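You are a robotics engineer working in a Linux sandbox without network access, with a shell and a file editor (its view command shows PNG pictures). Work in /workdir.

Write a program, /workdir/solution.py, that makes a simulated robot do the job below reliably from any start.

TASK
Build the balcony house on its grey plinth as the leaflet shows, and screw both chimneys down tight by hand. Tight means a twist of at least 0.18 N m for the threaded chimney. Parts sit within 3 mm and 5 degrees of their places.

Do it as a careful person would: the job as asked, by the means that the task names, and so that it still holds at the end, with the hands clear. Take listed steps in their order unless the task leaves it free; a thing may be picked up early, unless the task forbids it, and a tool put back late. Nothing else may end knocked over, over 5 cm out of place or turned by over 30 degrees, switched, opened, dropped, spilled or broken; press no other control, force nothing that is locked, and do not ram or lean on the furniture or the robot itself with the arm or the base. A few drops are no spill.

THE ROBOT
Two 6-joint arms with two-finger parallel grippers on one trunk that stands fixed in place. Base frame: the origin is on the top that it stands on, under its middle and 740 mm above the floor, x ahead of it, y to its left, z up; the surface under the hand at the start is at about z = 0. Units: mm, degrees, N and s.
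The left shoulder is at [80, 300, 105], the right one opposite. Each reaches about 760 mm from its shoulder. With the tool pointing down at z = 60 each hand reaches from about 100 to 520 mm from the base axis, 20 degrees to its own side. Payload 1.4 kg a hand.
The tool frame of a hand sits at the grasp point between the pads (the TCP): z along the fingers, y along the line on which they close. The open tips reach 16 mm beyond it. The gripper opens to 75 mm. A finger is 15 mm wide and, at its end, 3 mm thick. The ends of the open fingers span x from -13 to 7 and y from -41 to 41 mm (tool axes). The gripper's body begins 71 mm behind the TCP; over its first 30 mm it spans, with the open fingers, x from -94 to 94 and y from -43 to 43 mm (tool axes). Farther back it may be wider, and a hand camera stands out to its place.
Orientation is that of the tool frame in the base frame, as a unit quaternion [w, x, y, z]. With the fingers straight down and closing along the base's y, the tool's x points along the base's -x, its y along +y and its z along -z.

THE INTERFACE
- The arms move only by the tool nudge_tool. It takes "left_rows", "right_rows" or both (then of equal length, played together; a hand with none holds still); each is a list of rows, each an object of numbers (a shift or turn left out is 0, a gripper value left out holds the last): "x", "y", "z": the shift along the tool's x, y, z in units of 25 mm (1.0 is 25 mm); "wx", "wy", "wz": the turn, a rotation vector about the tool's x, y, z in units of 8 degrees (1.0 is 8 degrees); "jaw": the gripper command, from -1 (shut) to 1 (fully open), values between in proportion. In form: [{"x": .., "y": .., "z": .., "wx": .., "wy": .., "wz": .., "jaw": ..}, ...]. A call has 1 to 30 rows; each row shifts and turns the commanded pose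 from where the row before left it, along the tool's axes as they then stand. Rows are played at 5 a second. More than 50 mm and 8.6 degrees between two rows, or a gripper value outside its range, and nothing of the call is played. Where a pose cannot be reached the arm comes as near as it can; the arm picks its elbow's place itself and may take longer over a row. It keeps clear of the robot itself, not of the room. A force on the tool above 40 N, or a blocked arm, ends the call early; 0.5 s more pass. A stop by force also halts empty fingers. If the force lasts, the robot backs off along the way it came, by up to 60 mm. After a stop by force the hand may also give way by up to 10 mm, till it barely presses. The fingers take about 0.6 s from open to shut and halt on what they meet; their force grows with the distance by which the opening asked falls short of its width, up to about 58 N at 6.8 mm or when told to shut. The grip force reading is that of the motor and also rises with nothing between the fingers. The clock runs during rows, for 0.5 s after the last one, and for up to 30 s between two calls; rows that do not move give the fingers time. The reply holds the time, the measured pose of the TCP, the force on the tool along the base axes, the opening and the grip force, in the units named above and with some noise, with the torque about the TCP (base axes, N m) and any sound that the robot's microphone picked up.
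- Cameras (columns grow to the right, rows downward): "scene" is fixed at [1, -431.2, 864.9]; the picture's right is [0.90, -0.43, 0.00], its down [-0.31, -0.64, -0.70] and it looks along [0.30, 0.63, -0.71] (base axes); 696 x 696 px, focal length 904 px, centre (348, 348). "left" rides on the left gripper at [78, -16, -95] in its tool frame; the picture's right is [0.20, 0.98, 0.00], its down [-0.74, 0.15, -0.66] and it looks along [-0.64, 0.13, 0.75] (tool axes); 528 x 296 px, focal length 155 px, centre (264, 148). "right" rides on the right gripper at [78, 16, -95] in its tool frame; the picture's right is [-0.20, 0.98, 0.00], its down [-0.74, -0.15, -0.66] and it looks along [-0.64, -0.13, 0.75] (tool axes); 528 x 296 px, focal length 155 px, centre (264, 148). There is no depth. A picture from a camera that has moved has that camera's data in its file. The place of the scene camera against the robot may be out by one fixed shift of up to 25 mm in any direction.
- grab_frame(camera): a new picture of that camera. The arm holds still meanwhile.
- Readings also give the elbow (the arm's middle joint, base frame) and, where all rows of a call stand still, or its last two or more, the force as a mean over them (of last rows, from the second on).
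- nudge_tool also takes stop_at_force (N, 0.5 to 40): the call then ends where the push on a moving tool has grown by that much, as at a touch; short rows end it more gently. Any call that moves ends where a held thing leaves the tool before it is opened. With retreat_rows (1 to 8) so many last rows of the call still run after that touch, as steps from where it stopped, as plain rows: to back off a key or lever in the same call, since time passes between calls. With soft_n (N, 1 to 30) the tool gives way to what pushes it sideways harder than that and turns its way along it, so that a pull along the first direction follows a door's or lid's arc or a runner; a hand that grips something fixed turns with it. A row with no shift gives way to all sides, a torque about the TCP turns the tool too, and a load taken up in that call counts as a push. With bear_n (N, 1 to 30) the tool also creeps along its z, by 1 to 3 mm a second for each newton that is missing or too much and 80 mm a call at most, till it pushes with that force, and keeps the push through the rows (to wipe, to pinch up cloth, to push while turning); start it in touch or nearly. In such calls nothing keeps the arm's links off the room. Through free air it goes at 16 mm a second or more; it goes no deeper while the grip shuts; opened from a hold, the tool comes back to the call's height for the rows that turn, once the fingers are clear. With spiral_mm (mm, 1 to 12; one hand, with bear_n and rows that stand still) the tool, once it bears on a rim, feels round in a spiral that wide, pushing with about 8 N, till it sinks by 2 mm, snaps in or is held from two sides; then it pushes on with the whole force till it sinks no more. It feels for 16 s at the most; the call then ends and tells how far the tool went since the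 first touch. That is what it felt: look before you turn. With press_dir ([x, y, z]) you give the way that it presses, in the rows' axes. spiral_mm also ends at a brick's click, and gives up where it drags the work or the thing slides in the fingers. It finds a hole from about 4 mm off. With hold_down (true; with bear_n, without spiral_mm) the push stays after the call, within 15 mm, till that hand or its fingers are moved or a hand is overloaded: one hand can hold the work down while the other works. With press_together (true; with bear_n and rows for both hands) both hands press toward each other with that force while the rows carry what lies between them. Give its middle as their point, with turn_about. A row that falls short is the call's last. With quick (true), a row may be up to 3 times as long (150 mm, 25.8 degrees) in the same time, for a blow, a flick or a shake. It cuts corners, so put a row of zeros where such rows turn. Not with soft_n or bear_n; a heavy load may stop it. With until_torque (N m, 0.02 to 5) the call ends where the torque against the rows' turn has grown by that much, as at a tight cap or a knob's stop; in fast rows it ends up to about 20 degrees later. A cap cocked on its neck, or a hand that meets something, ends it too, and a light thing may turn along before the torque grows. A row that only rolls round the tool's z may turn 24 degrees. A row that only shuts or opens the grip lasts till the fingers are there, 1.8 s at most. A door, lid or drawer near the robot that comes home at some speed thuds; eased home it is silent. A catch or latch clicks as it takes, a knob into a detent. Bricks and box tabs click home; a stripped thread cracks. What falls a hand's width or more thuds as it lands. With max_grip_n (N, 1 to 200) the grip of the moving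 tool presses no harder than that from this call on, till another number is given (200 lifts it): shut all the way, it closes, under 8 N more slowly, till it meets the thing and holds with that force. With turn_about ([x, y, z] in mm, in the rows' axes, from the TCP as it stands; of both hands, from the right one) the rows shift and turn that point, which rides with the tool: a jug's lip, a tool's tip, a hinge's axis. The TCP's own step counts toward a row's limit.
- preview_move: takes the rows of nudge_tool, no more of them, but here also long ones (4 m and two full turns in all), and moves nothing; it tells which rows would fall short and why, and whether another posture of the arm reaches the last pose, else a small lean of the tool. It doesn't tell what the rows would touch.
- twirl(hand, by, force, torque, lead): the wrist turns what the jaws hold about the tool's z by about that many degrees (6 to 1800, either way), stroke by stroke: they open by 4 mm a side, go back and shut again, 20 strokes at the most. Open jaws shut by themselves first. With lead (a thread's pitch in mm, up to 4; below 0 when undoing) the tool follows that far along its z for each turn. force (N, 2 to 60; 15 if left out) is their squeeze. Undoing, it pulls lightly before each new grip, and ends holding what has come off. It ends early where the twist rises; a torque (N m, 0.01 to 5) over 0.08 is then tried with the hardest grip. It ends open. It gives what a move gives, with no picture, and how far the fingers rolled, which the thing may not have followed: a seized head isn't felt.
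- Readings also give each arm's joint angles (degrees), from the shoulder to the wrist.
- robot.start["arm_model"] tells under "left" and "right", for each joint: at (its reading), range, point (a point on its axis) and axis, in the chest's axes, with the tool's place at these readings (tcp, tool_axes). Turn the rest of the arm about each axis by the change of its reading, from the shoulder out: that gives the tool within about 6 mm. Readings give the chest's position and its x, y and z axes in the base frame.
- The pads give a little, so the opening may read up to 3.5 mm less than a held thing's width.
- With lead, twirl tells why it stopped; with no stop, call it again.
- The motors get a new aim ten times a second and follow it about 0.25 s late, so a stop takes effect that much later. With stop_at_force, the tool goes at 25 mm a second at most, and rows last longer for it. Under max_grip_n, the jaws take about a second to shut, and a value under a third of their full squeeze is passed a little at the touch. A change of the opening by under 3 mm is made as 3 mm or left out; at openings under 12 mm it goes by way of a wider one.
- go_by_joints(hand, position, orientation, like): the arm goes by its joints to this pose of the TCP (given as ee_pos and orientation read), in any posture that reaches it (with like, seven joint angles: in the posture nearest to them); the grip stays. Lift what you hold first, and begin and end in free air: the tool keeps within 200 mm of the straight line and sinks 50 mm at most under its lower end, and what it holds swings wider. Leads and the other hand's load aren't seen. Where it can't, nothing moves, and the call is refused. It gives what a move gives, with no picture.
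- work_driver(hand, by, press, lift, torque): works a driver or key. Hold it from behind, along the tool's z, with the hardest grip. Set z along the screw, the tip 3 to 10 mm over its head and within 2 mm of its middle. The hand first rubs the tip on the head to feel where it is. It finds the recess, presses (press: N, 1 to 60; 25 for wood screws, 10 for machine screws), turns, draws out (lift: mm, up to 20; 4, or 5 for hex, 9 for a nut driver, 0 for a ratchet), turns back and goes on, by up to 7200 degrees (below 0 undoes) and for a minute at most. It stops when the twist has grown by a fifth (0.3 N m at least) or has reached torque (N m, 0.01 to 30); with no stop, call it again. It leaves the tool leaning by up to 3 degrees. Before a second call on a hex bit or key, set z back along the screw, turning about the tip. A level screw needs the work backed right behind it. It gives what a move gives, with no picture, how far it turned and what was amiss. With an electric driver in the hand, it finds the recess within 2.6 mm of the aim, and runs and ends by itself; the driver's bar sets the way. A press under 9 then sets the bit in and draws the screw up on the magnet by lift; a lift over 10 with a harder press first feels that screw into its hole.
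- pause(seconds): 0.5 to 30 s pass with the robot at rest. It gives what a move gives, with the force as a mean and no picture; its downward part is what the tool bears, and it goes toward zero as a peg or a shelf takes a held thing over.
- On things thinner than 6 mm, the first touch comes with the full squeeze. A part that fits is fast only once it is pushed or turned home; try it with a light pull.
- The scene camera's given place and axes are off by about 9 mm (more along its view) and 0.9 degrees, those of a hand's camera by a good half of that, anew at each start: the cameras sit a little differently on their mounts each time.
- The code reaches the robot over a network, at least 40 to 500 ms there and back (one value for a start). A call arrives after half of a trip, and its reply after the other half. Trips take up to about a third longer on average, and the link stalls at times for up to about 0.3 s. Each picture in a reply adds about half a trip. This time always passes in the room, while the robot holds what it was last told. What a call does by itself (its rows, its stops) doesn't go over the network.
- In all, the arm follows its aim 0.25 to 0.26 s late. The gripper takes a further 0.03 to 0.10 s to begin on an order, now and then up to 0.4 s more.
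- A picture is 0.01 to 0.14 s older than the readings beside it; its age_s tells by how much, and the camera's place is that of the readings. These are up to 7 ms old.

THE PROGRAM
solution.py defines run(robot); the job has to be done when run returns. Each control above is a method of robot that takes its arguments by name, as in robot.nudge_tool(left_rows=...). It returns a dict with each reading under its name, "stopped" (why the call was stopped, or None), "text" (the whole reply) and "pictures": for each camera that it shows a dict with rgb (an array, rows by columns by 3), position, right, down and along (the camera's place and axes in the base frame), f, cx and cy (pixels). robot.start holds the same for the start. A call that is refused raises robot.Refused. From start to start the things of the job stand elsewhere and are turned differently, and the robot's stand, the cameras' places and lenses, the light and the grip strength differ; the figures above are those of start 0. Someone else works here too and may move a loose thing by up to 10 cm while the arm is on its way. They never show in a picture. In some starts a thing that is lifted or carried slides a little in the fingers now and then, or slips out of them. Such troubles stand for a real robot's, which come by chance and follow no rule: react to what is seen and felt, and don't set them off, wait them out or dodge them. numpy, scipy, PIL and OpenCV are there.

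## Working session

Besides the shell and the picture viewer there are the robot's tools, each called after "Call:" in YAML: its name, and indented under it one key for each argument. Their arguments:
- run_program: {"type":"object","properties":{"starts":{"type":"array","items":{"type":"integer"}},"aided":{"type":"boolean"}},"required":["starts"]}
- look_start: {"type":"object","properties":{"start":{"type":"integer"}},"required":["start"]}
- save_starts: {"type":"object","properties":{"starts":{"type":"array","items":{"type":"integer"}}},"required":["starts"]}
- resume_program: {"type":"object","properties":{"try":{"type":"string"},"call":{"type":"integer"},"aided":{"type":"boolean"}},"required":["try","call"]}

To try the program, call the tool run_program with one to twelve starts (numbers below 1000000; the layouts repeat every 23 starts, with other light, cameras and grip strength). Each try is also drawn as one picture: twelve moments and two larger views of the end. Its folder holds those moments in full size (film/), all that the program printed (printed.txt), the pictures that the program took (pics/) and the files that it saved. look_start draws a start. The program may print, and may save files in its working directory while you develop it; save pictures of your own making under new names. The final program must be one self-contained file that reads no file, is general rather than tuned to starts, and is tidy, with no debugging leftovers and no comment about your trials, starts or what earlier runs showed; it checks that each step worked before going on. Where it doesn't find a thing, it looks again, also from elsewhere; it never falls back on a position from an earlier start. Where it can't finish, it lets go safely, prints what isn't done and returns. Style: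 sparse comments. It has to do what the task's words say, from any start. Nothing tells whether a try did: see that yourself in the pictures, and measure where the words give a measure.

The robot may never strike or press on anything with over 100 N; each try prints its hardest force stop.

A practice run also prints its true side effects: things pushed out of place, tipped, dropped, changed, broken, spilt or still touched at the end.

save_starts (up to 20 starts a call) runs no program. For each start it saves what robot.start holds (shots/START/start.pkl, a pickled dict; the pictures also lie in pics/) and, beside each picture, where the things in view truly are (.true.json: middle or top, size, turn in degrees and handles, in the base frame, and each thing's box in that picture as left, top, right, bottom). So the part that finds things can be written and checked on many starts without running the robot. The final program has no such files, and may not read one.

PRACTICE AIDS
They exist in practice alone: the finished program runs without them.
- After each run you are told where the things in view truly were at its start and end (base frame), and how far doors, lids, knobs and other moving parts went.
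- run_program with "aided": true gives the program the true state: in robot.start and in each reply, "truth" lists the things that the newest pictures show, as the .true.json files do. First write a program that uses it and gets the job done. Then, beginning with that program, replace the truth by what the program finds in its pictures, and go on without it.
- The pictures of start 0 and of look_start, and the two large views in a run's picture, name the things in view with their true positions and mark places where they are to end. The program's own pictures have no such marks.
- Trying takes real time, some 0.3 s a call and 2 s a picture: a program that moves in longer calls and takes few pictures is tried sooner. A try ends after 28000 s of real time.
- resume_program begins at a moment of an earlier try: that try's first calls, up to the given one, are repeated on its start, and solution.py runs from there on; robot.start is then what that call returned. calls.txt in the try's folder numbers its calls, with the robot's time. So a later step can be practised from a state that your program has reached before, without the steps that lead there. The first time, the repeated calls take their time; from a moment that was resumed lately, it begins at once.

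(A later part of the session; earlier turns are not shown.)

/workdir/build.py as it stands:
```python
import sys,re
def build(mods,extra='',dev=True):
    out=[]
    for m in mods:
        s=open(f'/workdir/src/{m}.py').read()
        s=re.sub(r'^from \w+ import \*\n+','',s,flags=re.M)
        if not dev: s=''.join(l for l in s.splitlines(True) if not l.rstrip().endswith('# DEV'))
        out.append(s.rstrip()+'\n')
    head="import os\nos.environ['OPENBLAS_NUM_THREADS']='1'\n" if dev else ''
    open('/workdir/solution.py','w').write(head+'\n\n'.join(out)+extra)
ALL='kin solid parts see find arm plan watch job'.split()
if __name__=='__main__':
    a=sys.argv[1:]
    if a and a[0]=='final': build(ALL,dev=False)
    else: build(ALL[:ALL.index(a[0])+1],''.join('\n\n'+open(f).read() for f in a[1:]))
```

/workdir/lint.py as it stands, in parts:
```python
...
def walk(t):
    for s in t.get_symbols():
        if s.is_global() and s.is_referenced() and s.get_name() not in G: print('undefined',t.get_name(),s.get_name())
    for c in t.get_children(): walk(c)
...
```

```bash
cd /workdir; python fin.py 023; for d in runs/023_*; do echo "${d:5} $(grep -h '\] rest ' $d/log.txt | cut -d']' -f2) $(grep 'look over' $d/log.txt | sed -E 's/ *look over (...)[a-z ]* ([0-9.]+|None).*/\1 \2/' | tr '\n' ' ')"; done; grep -l Traceback runs/023_*/log.txt
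```

```text
023_start61 14 worst 1.7 shu ang 1 flipped [] [('1460.2', ['0.28', '0.32', '0.42']), ('1458.55', ['0.2', '0.31', '0.47'])] thuds 0 crack 0
023_start62 14 worst 1.9 shu ang 1 flipped [] [('1459.1', ['0.26', '0.36', '0.36']), ('1458.15', ['0.25', '0.3', '0.4'])] thuds 0 crack 0
023_start72 14 worst 2.2 doo ang 1 flipped [] [('1465.17', ['0.31', '0.28', '0.49']), ('1465.23', ['0.27', '0.25', '0.5'])] thuds 0 crack 0
023_start73 14 worst 1.8 shu ang 0 flipped [] [('1457.74', ['0.22', '0.38', '0.5']), ('1455.05', ['0.17', '0.29', '0.42'])] thuds 0 crack 0
023_start74 14 worst 1.5 bal ang 1 flipped [] [('1456.79', ['0.05', '0.31', '0.39']), ('1470.06', ['0.27', '0.33', '0.49'])] thuds 0 crack 0
023_start75 14 worst 2.4 bal ang 1 flipped [] [('1460.63', ['0.23', '0.37', '0.46']), ('1458.18', ['0.18', '0.33', '0.41'])] thuds 0 crack 0
023_start76 12 worst 2.1 shu ang 1 flipped [] [('1458.09', ['0.24', '0.28', '0.39']), ('1456.24', ['0.26', '0.26', '0.41'])] thuds 0 crack 0
023_start77 14 worst 2.3 doo ang 1 flipped [] [('1465.96', ['0.25', '0.32', '0.34']), ('1460.33', ['0.16', '0.26', '0.38'])] thuds 0 crack 0
023_start78 14 worst 1.4 shu ang 1 flipped [] [('1455.6', ['0.25', '0.29', '0.36']), ('1460.67', ['0.2', '0.3', '0.41'])] thuds 0 crack 0
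023_start79 14 worst 1.3 shu ang 1 flipped [] [('1466.61', ['0.22', '0.38', '0.34']), ('1465.18', ['0.13', '0.31', '0.45'])] thuds 0 crack 0
023_start80 13 worst 1.4 bal ang 1 flipped [] [('1455.57', ['0.29', '0.32', '0.37']), ('1459.2', ['0.14', '0.32', '0.39'])] thuds 0 crack 0
023_start81 14 worst 1.8 shu ang 1 flipped [] [('1470.37', ['0.29', '0.28', '0.56']), ('1448.44', ['-0.08', '0.25', '0.42'])] thuds 0 crack 0
023_start61  rest left 290.0 gro 0.62 doo None flo 0.7 upp 0.61 shu 0.68 shu 0.56 bal 0.55 bal 0.41 bal 0.47 bal 0.45 han 0.77 roo 0.8 chi 0.68 chi 0.79 
023_start62  rest left 380.0 gro 0.71 doo 0.46 flo 0.67 upp 0.43 shu None shu None bal 0.64 bal 0.53 bal 0.47 bal 0.55 han 0.65 roo 0.82 chi 0.69 chi 0.65 
023_start72  rest left 290.0 gro 0.71 doo None flo 0.74 upp 0.58 shu None shu None bal 0.51 bal 0.31 bal 0.47 bal None han 0.76 roo 0.85 chi 0.77 chi 0.83 
023_start73  rest left 380.0 gro 0.65 doo 0.41 flo 0.75 upp 0.44 shu 0.5 shu None bal 0.38 bal 0.47 bal None bal 0.72 han 0.82 roo 0.8 chi 0.6 chi 0.59 
023_start74  rest right 290.0 gro 0.68 doo 0.45 flo 0.79 upp 0.63 shu 0.65 shu 0.59 bal 0.47 bal 0.6 bal 0.69 bal 0.69 han 0.8 roo 0.75 chi 0.57 chi 0.68 
023_start75  rest right 380.0 gro 0.76 doo 0.39 flo 0.75 upp 0.77 shu None shu None bal 0.63 bal 0.76 bal 0.69 bal 0.76 han 0.87 roo 0.78 chi None chi 0.76 
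023_start76  rest left 290.0 gro 0.84 doo 0.49 flo 0.82 upp 0.79 shu None shu None bal 0.63 bal None bal None bal 0.52 han 0.76 roo 0.9 chi 0.86 chi 0.84 
023_start77  rest right 290.0 gro 0.63 doo None flo 0.77 upp 0.73 shu 0.62 shu 0.65 bal 0.61 bal 0.68 bal 0.59 bal 0.64 han 0.76 roo 0.77 chi 0.71 chi 0.74 
023_start78  rest right 290.0 gro 0.76 doo 0.25 flo 0.73 upp 0.47 shu None shu 0.16 bal 0.55 bal 0.5 bal 0.34 bal 0.36 han 0.75 roo 0.78 chi 0.89 chi 0.85 
023_start79  rest right 290.0 gro 0.64 doo None flo 0.79 upp 0.67 shu None shu 0.64 bal 0.52 bal 0.58 bal 0.55 bal 0.51 han 0.79 roo 0.8 chi 0.85 chi 0.81 
023_start80  rest right 290.0 gro 0.67 doo 0.56 flo 0.67 upp 0.82 shu None shu None bal 0.49 bal 0.67 bal None bal None han 0.81 roo 0.87 chi 0.72 chi 0.76 
023_start81  rest left 290.0 gro 0.7 doo 0.18 flo 0.75 upp 0.59 shu 0.55 shu 0.51 bal 0.64 bal 0.51 bal 0.46 bal 0.57 han 0.76 roo 0.78 chi 0.76 chi 0.68 
```

```bash
cd /workdir && python - <<'EOF'
import cv2,glob,numpy as np
t=[]
for d in sorted(glob.glob('runs/023_*')):
    f=glob.glob(d+'/s_*_over.jpg')
    im=cv2.resize(cv2.imread(f[0])[:,:520],(390,300)) if f else np.zeros((300,390,3),np.uint8)
    cv2.putText(im,d[-2:],(5,22),0,0.8,(0,255,255),2); t.append(im)
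cv2.imwrite('v/over.jpg',np.vstack([np.hstack(t[k:k+4]) for k in range(0,12,4)]))
EOF
```

```text
(no output)
```

View /workdir/v/over.jpg

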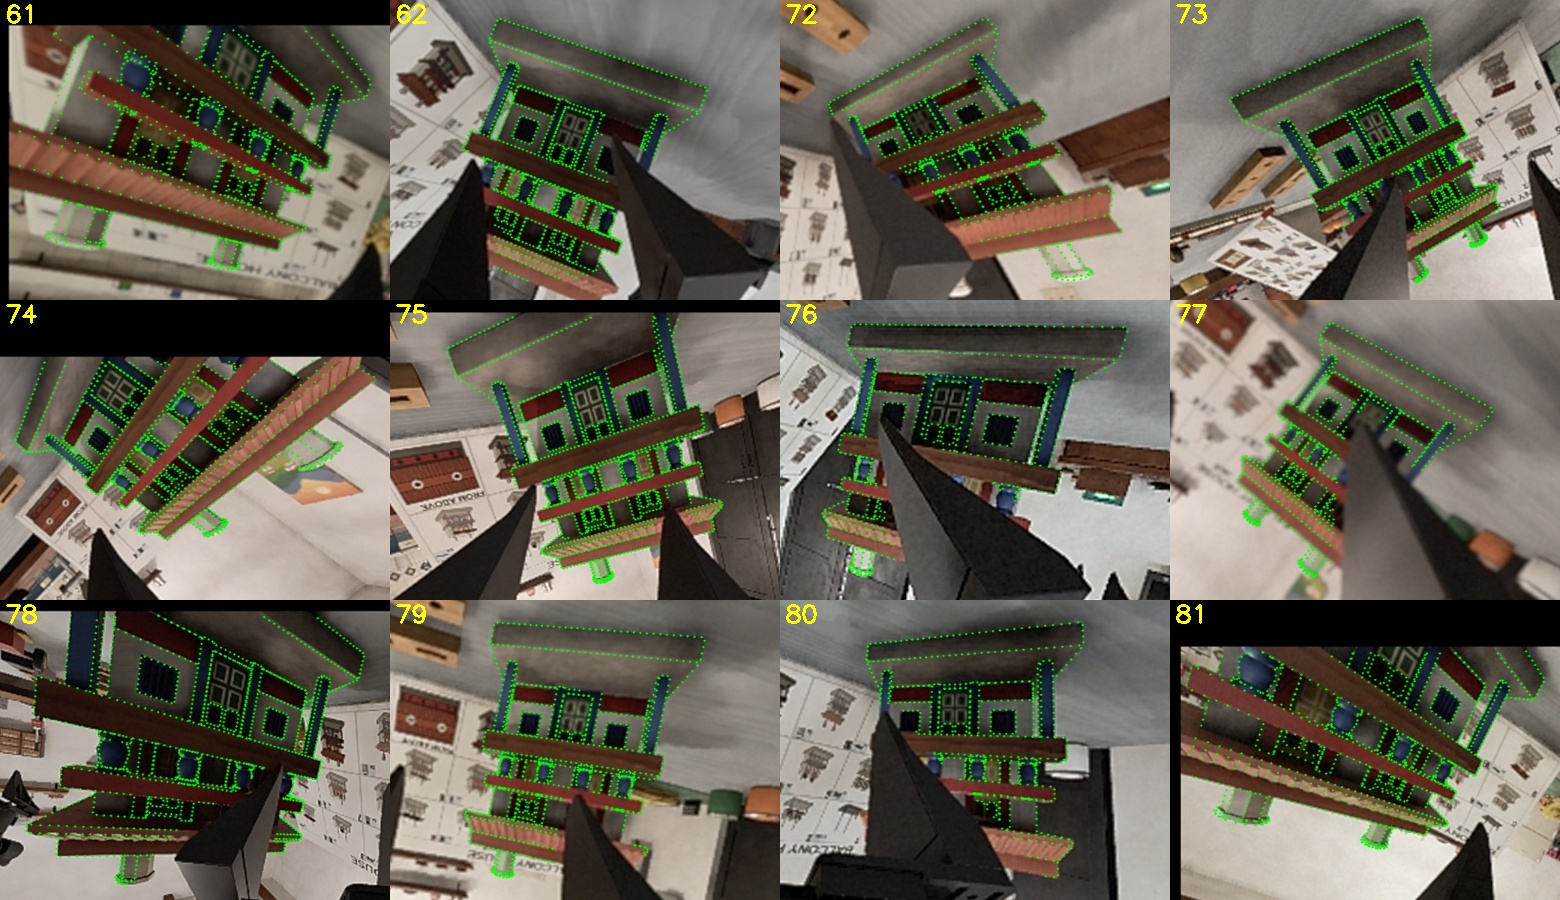

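```bash
cd /workdir && cp -r src old/src_023 && sed -n 40,160p src/kin.py && sed -n 1,73p src/solid.py
```

```text
def rot(v):
    return Rotation.from_rotvec(v.reshape(-1, 3), degrees=True).as_matrix().reshape(v.shape + (3,))


def rotvec(R):
    return Rotation.from_matrix(R).as_rotvec(degrees=True)


def turn(axis, degrees):
    a = np.radians(degrees)
    i, j = (axis + 1) % 3, (axis + 2) % 3
    T = np.zeros(np.shape(a) + (4, 4))
    T[..., axis, axis] = T[..., 3, 3] = 1
    T[..., i, i] = T[..., j, j] = np.cos(a)
    T[..., j, i], T[..., i, j] = np.sin(a), -np.sin(a)
    return T


rx, ry, rz = (functools.partial(turn, axis) for axis in range(3))


def shift(p):
    T = np.zeros(np.shape(p)[:-1] + (4, 4)) + np.eye(4)
    T[..., :3, 3] = p
    return T


def raised(T, height):
    return shift(np.multiply.outer(height, UP)) @ T


def inv(T):
    out = np.zeros_like(T)
    out[..., :3, :3] = np.swapaxes(T[..., :3, :3], -1, -2)
    out[..., :3, 3:] = -out[..., :3, :3] @ T[..., :3, 3:]
    out[..., 3, 3] = 1
    return out


def apply(T, P):
    return np.asarray(P, float) @ T[:3, :3].T + T[:3, 3]


def apply_all(T, P):
    return P @ np.swapaxes(T[..., :3, :3], -1, -2) + T[..., None, :3, 3]


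def twist(T):
    return np.concatenate([T[..., :3, 3], rotvec(T[..., :3, :3])], -1)


def untwist(x):
    T = shift(x[..., :3])
    T[..., :3, :3] = rot(x[..., 3:])
    return T


def apart(A, B):
    """Distance and angle between poses."""
    x = twist(inv(A) @ B)
    return norm(x[..., :3]), norm(x[..., 3:])


def straight(A, B, step):
    distance, angle = apart(A, B)
    share = np.linspace(0, 1, int(max(distance / step, angle / min(step, 7))) + 2)
    return A @ untwist(share[:, None] * twist(inv(A) @ B))


def foot(hand):
    return np.array([60.0, 300 * SIDE[hand], 0.0])


def frames(hand, q):
    """The frames behind the six joints, and the tool's."""
    s, q = SIDE[hand], np.moveaxis(q, -1, 0)
    A = shift(foot(hand) + 105 * UP) @ rz(-s * q[0])
    B = A @ shift((20, 0, 0)) @ ry(q[1])
    C = B @ shift(UPPER * UP) @ ry(q[2] - FORE_BEND)
    D = C @ shift(FORE * UP) @ ry(q[3] + FORE_BEND)
    E = D @ shift(WRIST * UP) @ rx(-s * (q[4] - 90))
    F = E @ rz(-s * q[5])
    return A, B, C, D, E, F, F @ shift(HAND)


def fk(hand, q):
    return frames(hand, q)[-1]


def ik(hand, T):
    """Joint angles for tool poses; where one is out of reach the elbow comes out straight."""
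    s = SIDE[hand]
    w = T[..., :3, 3] - T[..., :3, :3] @ HAND - foot(hand) - 105 * UP
    R = rz(-heading(w)) @ T
    pitch = np.arctan2(R[..., 0, 2], R[..., 2, 2]) % (2 * np.pi)
    swing = -np.degrees(np.arcsin(R[..., 1, 2].clip(-1, 1)))
    roll = heading((rx(-swing) @ ry(-np.degrees(pitch)) @ R)[..., 0])
    r = norm(w[..., :2]) - 20 - WRIST * np.sin(pitch)
    z = w[..., 2] - WRIST * np.cos(pitch)
    bend = np.arccos(((r * r + z * z - UPPER ** 2 - FORE ** 2) / (2 * UPPER * FORE)).clip(-1, 1))
    q1 = np.degrees(np.arctan2(r, z) - np.arctan2(FORE * np.sin(bend), UPPER + FORE * np.cos(bend)))
    q2 = np.degrees(bend) + FORE_BEND
    return np.stack([-s * heading(w), q1, q2, np.degrees(pitch) - q1 - q2, 90 - s * swing, -s * roll], -1)


def gravity_moments(hand, q):
    """The moments of the arm's weight about its joints, in N m."""
    _, B, C, D, E, F, _ = frames(hand, q)
    b, c, d, e = (X[..., :3, 3] for X in (B, C, D, E))
    f = e + 70 * F[..., :3, 2]
    masses = [(1.5, (b + c) / 2), (1.0, (c + d) / 2), (0.85, (d + 3 * e) / 4), (0.7, f)]
    moments = np.zeros(np.shape(q))
    for k, pivot in enumerate((b, c, d, e)):
        axis = B[..., :3, 1] if k < 3 else -SIDE[hand] * D[..., :3, 0]
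        lever = sum(m * (p - pivot) for m, p in masses[k:]) * 0.00981
        moments[..., k + 1] = lever[..., 0] * axis[..., 1] - lever[..., 1] * axis[..., 0]
    return moments
from kin import *

# ---------------------------------------------------------------- solids

(NOTHING, WHITE, STONE, STEEL, BLUE, RED, BROWN, CLAY, GREEN, YELLOW, WOOD, DARK, PAPER,
 ROBOT) = range(14)


def box(paint, x0, x1, y0, y1, z0, z1):
    ring = np.array([[x0, y0, z0], [x1, y0, z0], [x1, y1, z0], [x0, y1, z0]], float)
    return paint, ring, ring + (0, 0, z1 - z0), "sharp"


def drum(paint, x, y, z0, z1, r0, r1=None, sides=16):
    a = (np.arange(sides) + 0.5) * 2 * np.pi / sides
    swell = 1 / math.cos(math.pi / sides) if sides <= 8 else 1.007
    ring = np.c_[np.cos(a), np.sin(a), 0 * a] * swell
    top = ring * (r1 or r0) + (x, y, z1)
    return paint, ring * r0 + (x, y, z0), top, "sharp" if sides <= 8 else "round"


def hole(x, y, z, r):
    out = 1 if z else -1
    return drum(DARK, x, y, z - 0.1 * out, z + 0.02 * out, r)[:3] + ("flat",)


def patch(paint, x0, x1, y, z0, z1):
    ring = np.array([[x0, y, z0], [x1, y, z0], [x1, y, z1], [x0, y, z1]], float)
    out = np.array([0, np.sign(y), 0])
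    return paint, ring - 0.1 * out, ring + 0.02 * out, "flat"


def beam(paint, x0, x1, section):
    ring = np.array([[x0, y, z] for y, z in section], float)
    return paint, ring, ring + (x1 - x0, 0, 0), "sharp"


def limb(a, b, r):
    a, b = np.array(a, float), np.array(b, float)
    axes = np.linalg.svd([b - a])[2]
    ring = drum(ROBOT, 0, 0, 0, 0, r, sides=8)[1][:, :2] @ axes[1:]
    cap = unit(b - a) * 0.8 * r
    return ROBOT, ring + a - cap, ring + b + cap, "sharp"


class Shape:
    """A union of convex solids, each spanned by two rings of corners."""

    def __init__(self, solids):
        self.paint = np.array([s[0] for s in solids])
        self.planes = np.zeros((len(solids), max(len(s[1]) for s in solids) + 2, 4))
        self.planes[..., 3] = 1
        self.corners = np.concatenate([np.r_[s[1], s[2]] for s in solids])
        self.low = np.array([np.r_[s[1], s[2]].min(0) for s in solids])
        self.high = np.array([np.r_[s[1], s[2]].max(0) for s in solids])
        self.middle = (self.low.min(0) + self.high.max(0)) / 2
        self.radius = norm(self.corners - self.middle).max()
        edges = []
        for k, (_, A, B, style) in enumerate(solids):
            n, centre = len(A), (A.mean(0) + B.mean(0)) / 2
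            A2, B2 = np.roll(A, -1, 0), np.roll(B, -1, 0)
            normal = np.r_[np.cross(B2 - A, B - A2),
                           [np.cross(A, A2).sum(0), np.cross(B, B2).sum(0)]]
            on = np.r_[(A + A2 + B + B2) / 4, [A.mean(0), B.mean(0)]]
            normal = unit(normal * np.sign((normal * (on - centre)).sum(1))[:, None])
            self.planes[k, :n + 2] = np.c_[normal, (normal * on).sum(1)]
            for i in range(n):
                edges.append((B[i], B2[i], normal[i], normal[n + 1], False))
                if style != "flat":
                    edges.append((A[i], A2[i], normal[i], normal[n], False))
                    edges.append((A[i], B[i], normal[i], normal[(i - 1) % n], style == "round"))
        self.a, self.b, self.n1, self.n2, self.round = (np.array(c) for c in zip(*edges))
```

```bash
cd /workdir && python build.py final && python - <<'EOF'
import ast,tokenize,io
s=open('solution.py').read()
c=[(t.start[0],t.string) for t in tokenize.generate_tokens(io.StringIO(s).readline) if t.type==tokenize.COMMENT]
print(len(c),'comments'); [print(*x) for x in c]
d=[(n.lineno,n.name,ast.get_docstring(n)) for n in ast.walk(ast.parse(s)) if isinstance(n,(ast.FunctionDef,ast.ClassDef))]
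print(len(d),'defs',sum(bool(x[2]) for x in d),'docstrings'); [print(*x) for x in sorted(d) if x[2] and 360<x[0]<1020]
print('long lines',sum(len(l)>120 for l in s.splitlines()),max(map(len,s.splitlines())))
EOF
```

```text
25 comments
14 # ---------------------------------------------------------------- poses and arm kinematics
161 # ---------------------------------------------------------------- solids
286 # ---------------------------------------------------------------- the kit and the robot's body
337 # Sections of a finger from its tip back: z, least x, inner and outer y.
341 # Capsules round the arm: frame, two ends, radius.
368 # ---------------------------------------------------------------- pictures and model fitting
371 # Log colours against the table's: lightness and its spread, hue, saturation, its change with
372 # lightness, its spread, and the spread across the hue.
673 # ---------------------------------------------------------------- finding things
842 # alike on both sides, and nearly so one hole along
905 # ---------------------------------------------------------------- finding a fallen part, however it lies
1016 # ---------------------------------------------------------------- the arms
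1018 # True less read: joint zeros, sag per N m, the camera's mount, the foot's place, joint 1's play.
1166 # ---------------------------------------------------------------- clearance, grasps and routes
1177 # Ways to take a grasp: its tilt out of true, and the play of the open fingers.
1180 # So far from an arm's foot and so skew to it, the house can be reached from its end and its front.
1198 # Where the pads may meet on a part: point, closing axis, width, cost.
1211 # More of them, for a part that has fallen over or is hard to get at.
1227 # Let go in the first attitude, a part drops into the second.
1230 # The leaflet's order. A part has its seat on a host, meets its guide at entry above the seat,
1231 # and is let go at release above it.
1727 # ---------------------------------------------------------------- looking and calibrating
2014 # ---------------------------------------------------------------- handling parts
2183 # ---------------------------------------------------------------- the job
2187 # The balusters can lean so far in their holes, and take the handrail along.
245 defs 94 docstrings
427 grain The edges' strength and direction, the angle doubled.
440 paints How likely each paint is for these colours.
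479 Outline Points on the edges of a body that one view can see.
529 match Finds the picture's edge across each point, within about reach pixels.
581 align Moves the nodes till the bodies' edges lie on those of the pictures.
598 agreement The share of the expected edges that is seen, and their amount.
605 colour_agreement The share of a body that shows its own paint, small patches counting for more.
623 paint_lead How much better the first of two bodies suits the pixels where they would look different.
635 Matcher Scores many poses at once against a picture's edges and the borders of one paint.
690 twins The turns that leave a part looking the same.
704 rests Poses in which a part may lie at the origin, the upright one first.
709 tipping The least turn from one direction to another, as a rotation vector.
718 Part A thing of the kit. Its base is the height that it rests at, or None if it is propped up.
733 level The nearest pose in which the part would rest at that height.
742 loosen Sets the spread round the present pose, given along and across the table.
747 ground As loosen, round the pose in which the part rests.
754 depth_in How deep the middles of this part's solids lie in another's.
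760 sightings Places on the table where a picture shows a part's paint that nothing known explains.
778 gathered Joins sightings of the same place: spots with their views, the likeliest first.
789 guesses The poses round a spot that suit one picture best.
808 rate Tells from 0 to 1 how well a part suits the pictures; None if they hardly show it.
838 best_reading Tries a part as its lookalike and turned round; gives the merit and the best of them.
858 one_hole_along Whether this is the handrail, and the pictures show it a hole's distance from where it is thought to be.
867 at_rest Takes a part as lying flat on the table or standing in its rack, if that suits the pictures as well.
877 hunt Adds to the known parts the upright ones of these kinds that one view shows and others bear out.
895 review Takes the best reading of each part, and drops what the views don't bear out.
911 sketches A part's edges as seen from all round: the directions, and for each the points, tangents, weights and inner sides.
923 Clues What one picture shows of a missing part round a point: edges, and paint that nothing known explains.
941 scores For each pose, the sums of edges met, of paint met and of edges in sight.
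963 scatter Random poses lying on whatever is under them, most of them where the pictures show stray paint.
991 locate The pose round a point that suits all the pictures best: its merit and the part.
long lines 18 136
```

```bash
cd /workdir && awk '/INJECT roof/{f=1} f' runs/020_start42/log.txt | grep -E "LEG|at grasp|shut|SETBACK|refind roof" | cut -c1-170 | head -40; ls runs/020_start51 | grep ck_ | tr '\n' ' '; ls runs/020_start42 | grep -E "ck_|roof" | tr '\n' ' '
```

```text
[725 1122s cpu107] SETBACK the roof is not in its place
[747 1182s cpu130] SETBACK the roof lay where it could not be gripped
[771 1244s cpu150] LEG roof right final pinch [ 0.  0. 32.] lean 37.5 [ 1.   25.97  6.    1.  ]
[773 1256s cpu150] refind roof [ 0.87  0.36  0.21 -0.18  0.43 -0.17] [0.86 0.82] [  0.86   0.98 111.81]
[776 1258s cpu150] refind roof [ 0.21 -0.05  0.09 -0.07 -0.06  0.02] [0.84] [  0.84   0.98 150.08]
[778 1261s cpu150] at grasp [ 0.05  0.29 -0.87 -0.27  0.14 -0.24] [-0.86 -0.11  0.3 ]
[779 1262s cpu150] shut 0.0 22 [ 4.99  6.09 12.06]
[780 1263s cpu150] SETBACK the roof is not in the fingers as it should be
[1029 1857s cpu278] SETBACK the roof is not to be found
[1058 1926s cpu294] LEG roof left [281.82  63.53] pinch [ 0.  0. 32.] lean 0.0 [ 2.   38.55  6.    1.  ]
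[1063 1943s cpu294] refind roof [ 0.05 -0.41 -0.   -0.14 -0.44 -0.15] [0.82 0.79] [  0.83   0.98 131.44]
[1065 1945s cpu294] refind roof [ 0.42  0.13 -0.19  0.35 -0.09 -0.03] [0.81] [  0.81   0.98 153.8 ]
[1072 1952s cpu294] at grasp [-0.15 -2.89  0.64  0.42  0.25  0.19] [ 2.   -1.28  1.78]
[1073 1953s cpu294] shut 0.0 22 [-0.8  -3.36 13.41]
[1074 1954s cpu294] SETBACK the roof is not in the fingers as it should be
[1101 2023s cpu313] LEG roof right final pinch [ 0.  0. 32.] lean 37.5 [ 1.   29.39  6.    1.  ]
[1103 2031s cpu313] refind roof [ 0.26 -0.3  -0.66 -0.22  0.44 -0.29] [0.85 0.81] [  0.85   0.98 110.83]
[1106 2033s cpu313] refind roof [ 0.58  0.37  0.24  0.21 -0.18  0.15] [0.86] [  0.86   0.98 132.09]
[1113 2040s cpu313] at grasp [ 0.19  0.99  0.16 -0.29  0.02  0.08] [-0.48 -0.02 -0.89]
[1114 2041s cpu313] shut 0.0 22 [ 6.95  5.68 13.25]
[1115 2043s cpu313] SETBACK the roof is not in the fingers as it should be
[1141 2108s cpu334] LEG roof right final pinch [ 0.  0. 32.] lean 45.0 [ 0.   24.11  6.    1.  ]
[1144 2115s cpu334] refind roof [-0.38  0.06  0.02  0.4  -0.47 -0.39] [0.85 0.81] [  0.85   0.97 104.05]
[1147 2118s cpu334] refind roof [ 0.91 -0.33  0.22 -0.26  0.44  0.26] [0.87] [  0.87   0.98 132.39]
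[1151 2122s cpu335] at grasp [-0.48  0.47  1.01 -0.44 -0.73 -0.25] [ 0.44  0.74 -0.86]
[1152 2124s cpu335] shut 0.0 22 [ 4.31  7.69 12.08]
[1153 2125s cpu335] SETBACK the roof is not in the fingers as it should be
[1178 2183s cpu355] LEG roof right final pinch [22.  0. 32.] lean 37.5 [ 1.   26.12  6.    1.  ]
[1180 2196s cpu355] refind roof [-0.77  0.46 -0.06  0.52 -0.48 -0.25] [0.84 0.8 ] [  0.84   0.99 108.82]
[1185 2200s cpu355] refind roof [-0.76 -0.28  0.14 -0.12  0.25  0.13] [0.83] [  0.83   0.99 137.68]
[1189 2204s cpu355] at grasp [-0.53  1.01  0.43 -0.06 -0.33  0.56] [-0.28  0.72 -0.93]
[1190 2206s cpu355] shut 0.0 22 [ 5.78  6.31 12.7 ]
[1191 2208s cpu355] SETBACK the roof is not in the fingers as it should be
[1442 2814s cpu491] SETBACK the handrail is not in its place
ck_0.pkl ck_132.pkl ck_162.pkl ck_182.pkl ck_209.pkl ck_222.pkl ck_271.pkl ck_294.pkl ck_331.pkl ck_356.pkl ck_385.pkl ck_412.pkl ck_437.pkl ck_442.pkl ck_467.pkl ck_472.pkl ck_497.pkl ck_503.pkl ck_530.pkl ck_536.pkl ck_560.pkl ck_565.pkl ck_590.pkl ck_595.pkl ck_61.pkl ck_76.pkl ck_95.pkl ck_0.pkl ck_1029.pkl ck_1074.pkl ck_108.pkl ck_1115.pkl ck_1153.pkl ck_1191.pkl ck_123.pkl ck_141.pkl ck_1442.pkl ck_170.pkl ck_232.pkl ck_263.pkl ck_294.pkl ck_319.pkl ck_337.pkl ck_372.pkl ck_400.pkl ck_435.pkl ck_451.pkl ck_491.pkl ck_524.pkl ck_557.pkl ck_590.pkl ck_625.pkl ck_662.pkl ck_684.pkl ck_725.pkl ck_747.pkl ck_780.pkl s_0668_refindroof.jpg s_0673_holdroof.jpg s_0675_holdroof.jpg s_0694_refindroof.jpg s_0708_holdroof.jpg s_0715_gaugeroof.jpg s_0720_gaugeroof.jpg s_0725_gaugeroof.jpg s_0745_locatedroof.jpg s_0769_locatedroof.jpg s_0776_refindroof.jpg s_0805_locatedroof.jpg s_0814_locatedroof.jpg s_0837_locatedroof.jpg s_0845_locatedroof.jpg s_0866_locatedroof.jpg s_0874_locatedroof.jpg s_0897_locatedroof.jpg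 s_0907_locatedroof.jpg s_0931_locatedroof.jpg s_0964_locatedroof.jpg s_0988_locatedroof.jpg s_1058_locatedroof.jpg s_1065_refindroof.jpg s_1099_locatedroof.jpg s_1106_refindroof.jpg s_1139_locatedroof.jpg s_1147_refindroof.jpg s_1176_locatedroof.jpg s_1185_refindroof.jpg s_1214_locatedroof.jpg s_1223_locatedroof.jpg s_1243_locatedroof.jpg s_1266_locatedroof.jpg s_1275_locatedroof.jpg s_1300_locatedroof.jpg s_1310_locatedroof.jpg s_1334_locatedroof.jpg s_1342_locatedroof.jpg s_1400_locatedroof.jpg s_1408_locatedroof.jpg s_1429_locatedroof.jpg s_1463_locatedroof.jpg s_1471_locatedroof.jpg s_1511_locatedroof.jpg s_1519_locatedroof.jpg 
```

```bash
cd /workdir && ls && wc -l src/*.py solution.py
```

```text
__pycache__
an2.py
an5.py
an8.py
bias.py
build.py
cfg.json
col.npz
data6.py
dev.py
drift.py
drift2.py
dry.py
dry2.py
dry3.py
e022.txt
ed.py
ends.py
exp1.py
fallen.py
fin.py
fin2.py
fr.pkl
front.py
lastpics.py
lay.py
leadplot.py
lg.sh
lint.py
mv.py
off.py
old
par.json
pics
probe4.py
probe5.py
probe6.py
probe7.py
probe8.py
probelib.py
resume.txt
runs
shots
slips.py
solution.py
src
start0
t1.py
t2.py
t3.py
t4.py
t5.py
t_duel.py
t_find.py
t_loc.py
t_rail.py
t_rest.py
t_rest2.py
t_search.py
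t_site.py
v
vw.py
   154 src/arm.py
   351 src/find.py
   514 src/job.py
   158 src/kin.py
    82 src/parts.py
   563 src/plan.py
   305 src/see.py
   125 src/solid.py
   304 src/watch.py
  2501 solution.py
  5057 total
Screwing (run 014): pitch 1 mm, ~1470 deg to seat, then torque_z reading rises 0.0064 Nm/deg (running 0.04+-0.025, sticking noise 0.07); house turns at 0.45; no crack at 0.46. 90 deg strokes at lean 42 feasible (+-60). Sim ~1.9 s real per sim s with whole house.
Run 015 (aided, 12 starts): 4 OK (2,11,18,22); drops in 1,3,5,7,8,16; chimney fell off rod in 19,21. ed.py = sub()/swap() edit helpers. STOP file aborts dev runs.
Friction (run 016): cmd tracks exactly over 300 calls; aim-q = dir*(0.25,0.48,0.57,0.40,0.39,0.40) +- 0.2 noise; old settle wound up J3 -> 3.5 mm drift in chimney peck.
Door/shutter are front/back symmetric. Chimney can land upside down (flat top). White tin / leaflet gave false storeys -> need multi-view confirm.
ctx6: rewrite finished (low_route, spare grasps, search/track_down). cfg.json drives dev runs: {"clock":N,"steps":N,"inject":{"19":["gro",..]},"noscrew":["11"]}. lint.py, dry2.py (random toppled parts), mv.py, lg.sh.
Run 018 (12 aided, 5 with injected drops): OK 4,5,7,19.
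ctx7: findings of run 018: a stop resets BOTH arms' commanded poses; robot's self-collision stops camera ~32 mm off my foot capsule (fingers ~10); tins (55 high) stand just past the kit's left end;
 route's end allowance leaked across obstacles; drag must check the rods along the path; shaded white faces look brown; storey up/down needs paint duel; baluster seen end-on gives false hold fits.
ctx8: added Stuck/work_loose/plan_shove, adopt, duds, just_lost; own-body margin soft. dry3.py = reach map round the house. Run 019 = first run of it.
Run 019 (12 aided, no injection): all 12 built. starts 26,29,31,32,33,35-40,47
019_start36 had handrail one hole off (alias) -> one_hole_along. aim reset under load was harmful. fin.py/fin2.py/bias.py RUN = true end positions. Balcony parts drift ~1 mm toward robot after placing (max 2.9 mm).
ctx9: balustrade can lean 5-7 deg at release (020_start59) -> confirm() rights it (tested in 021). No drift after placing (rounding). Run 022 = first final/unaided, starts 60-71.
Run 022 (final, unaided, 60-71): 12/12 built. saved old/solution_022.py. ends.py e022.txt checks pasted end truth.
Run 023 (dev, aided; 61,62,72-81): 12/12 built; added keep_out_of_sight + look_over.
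```

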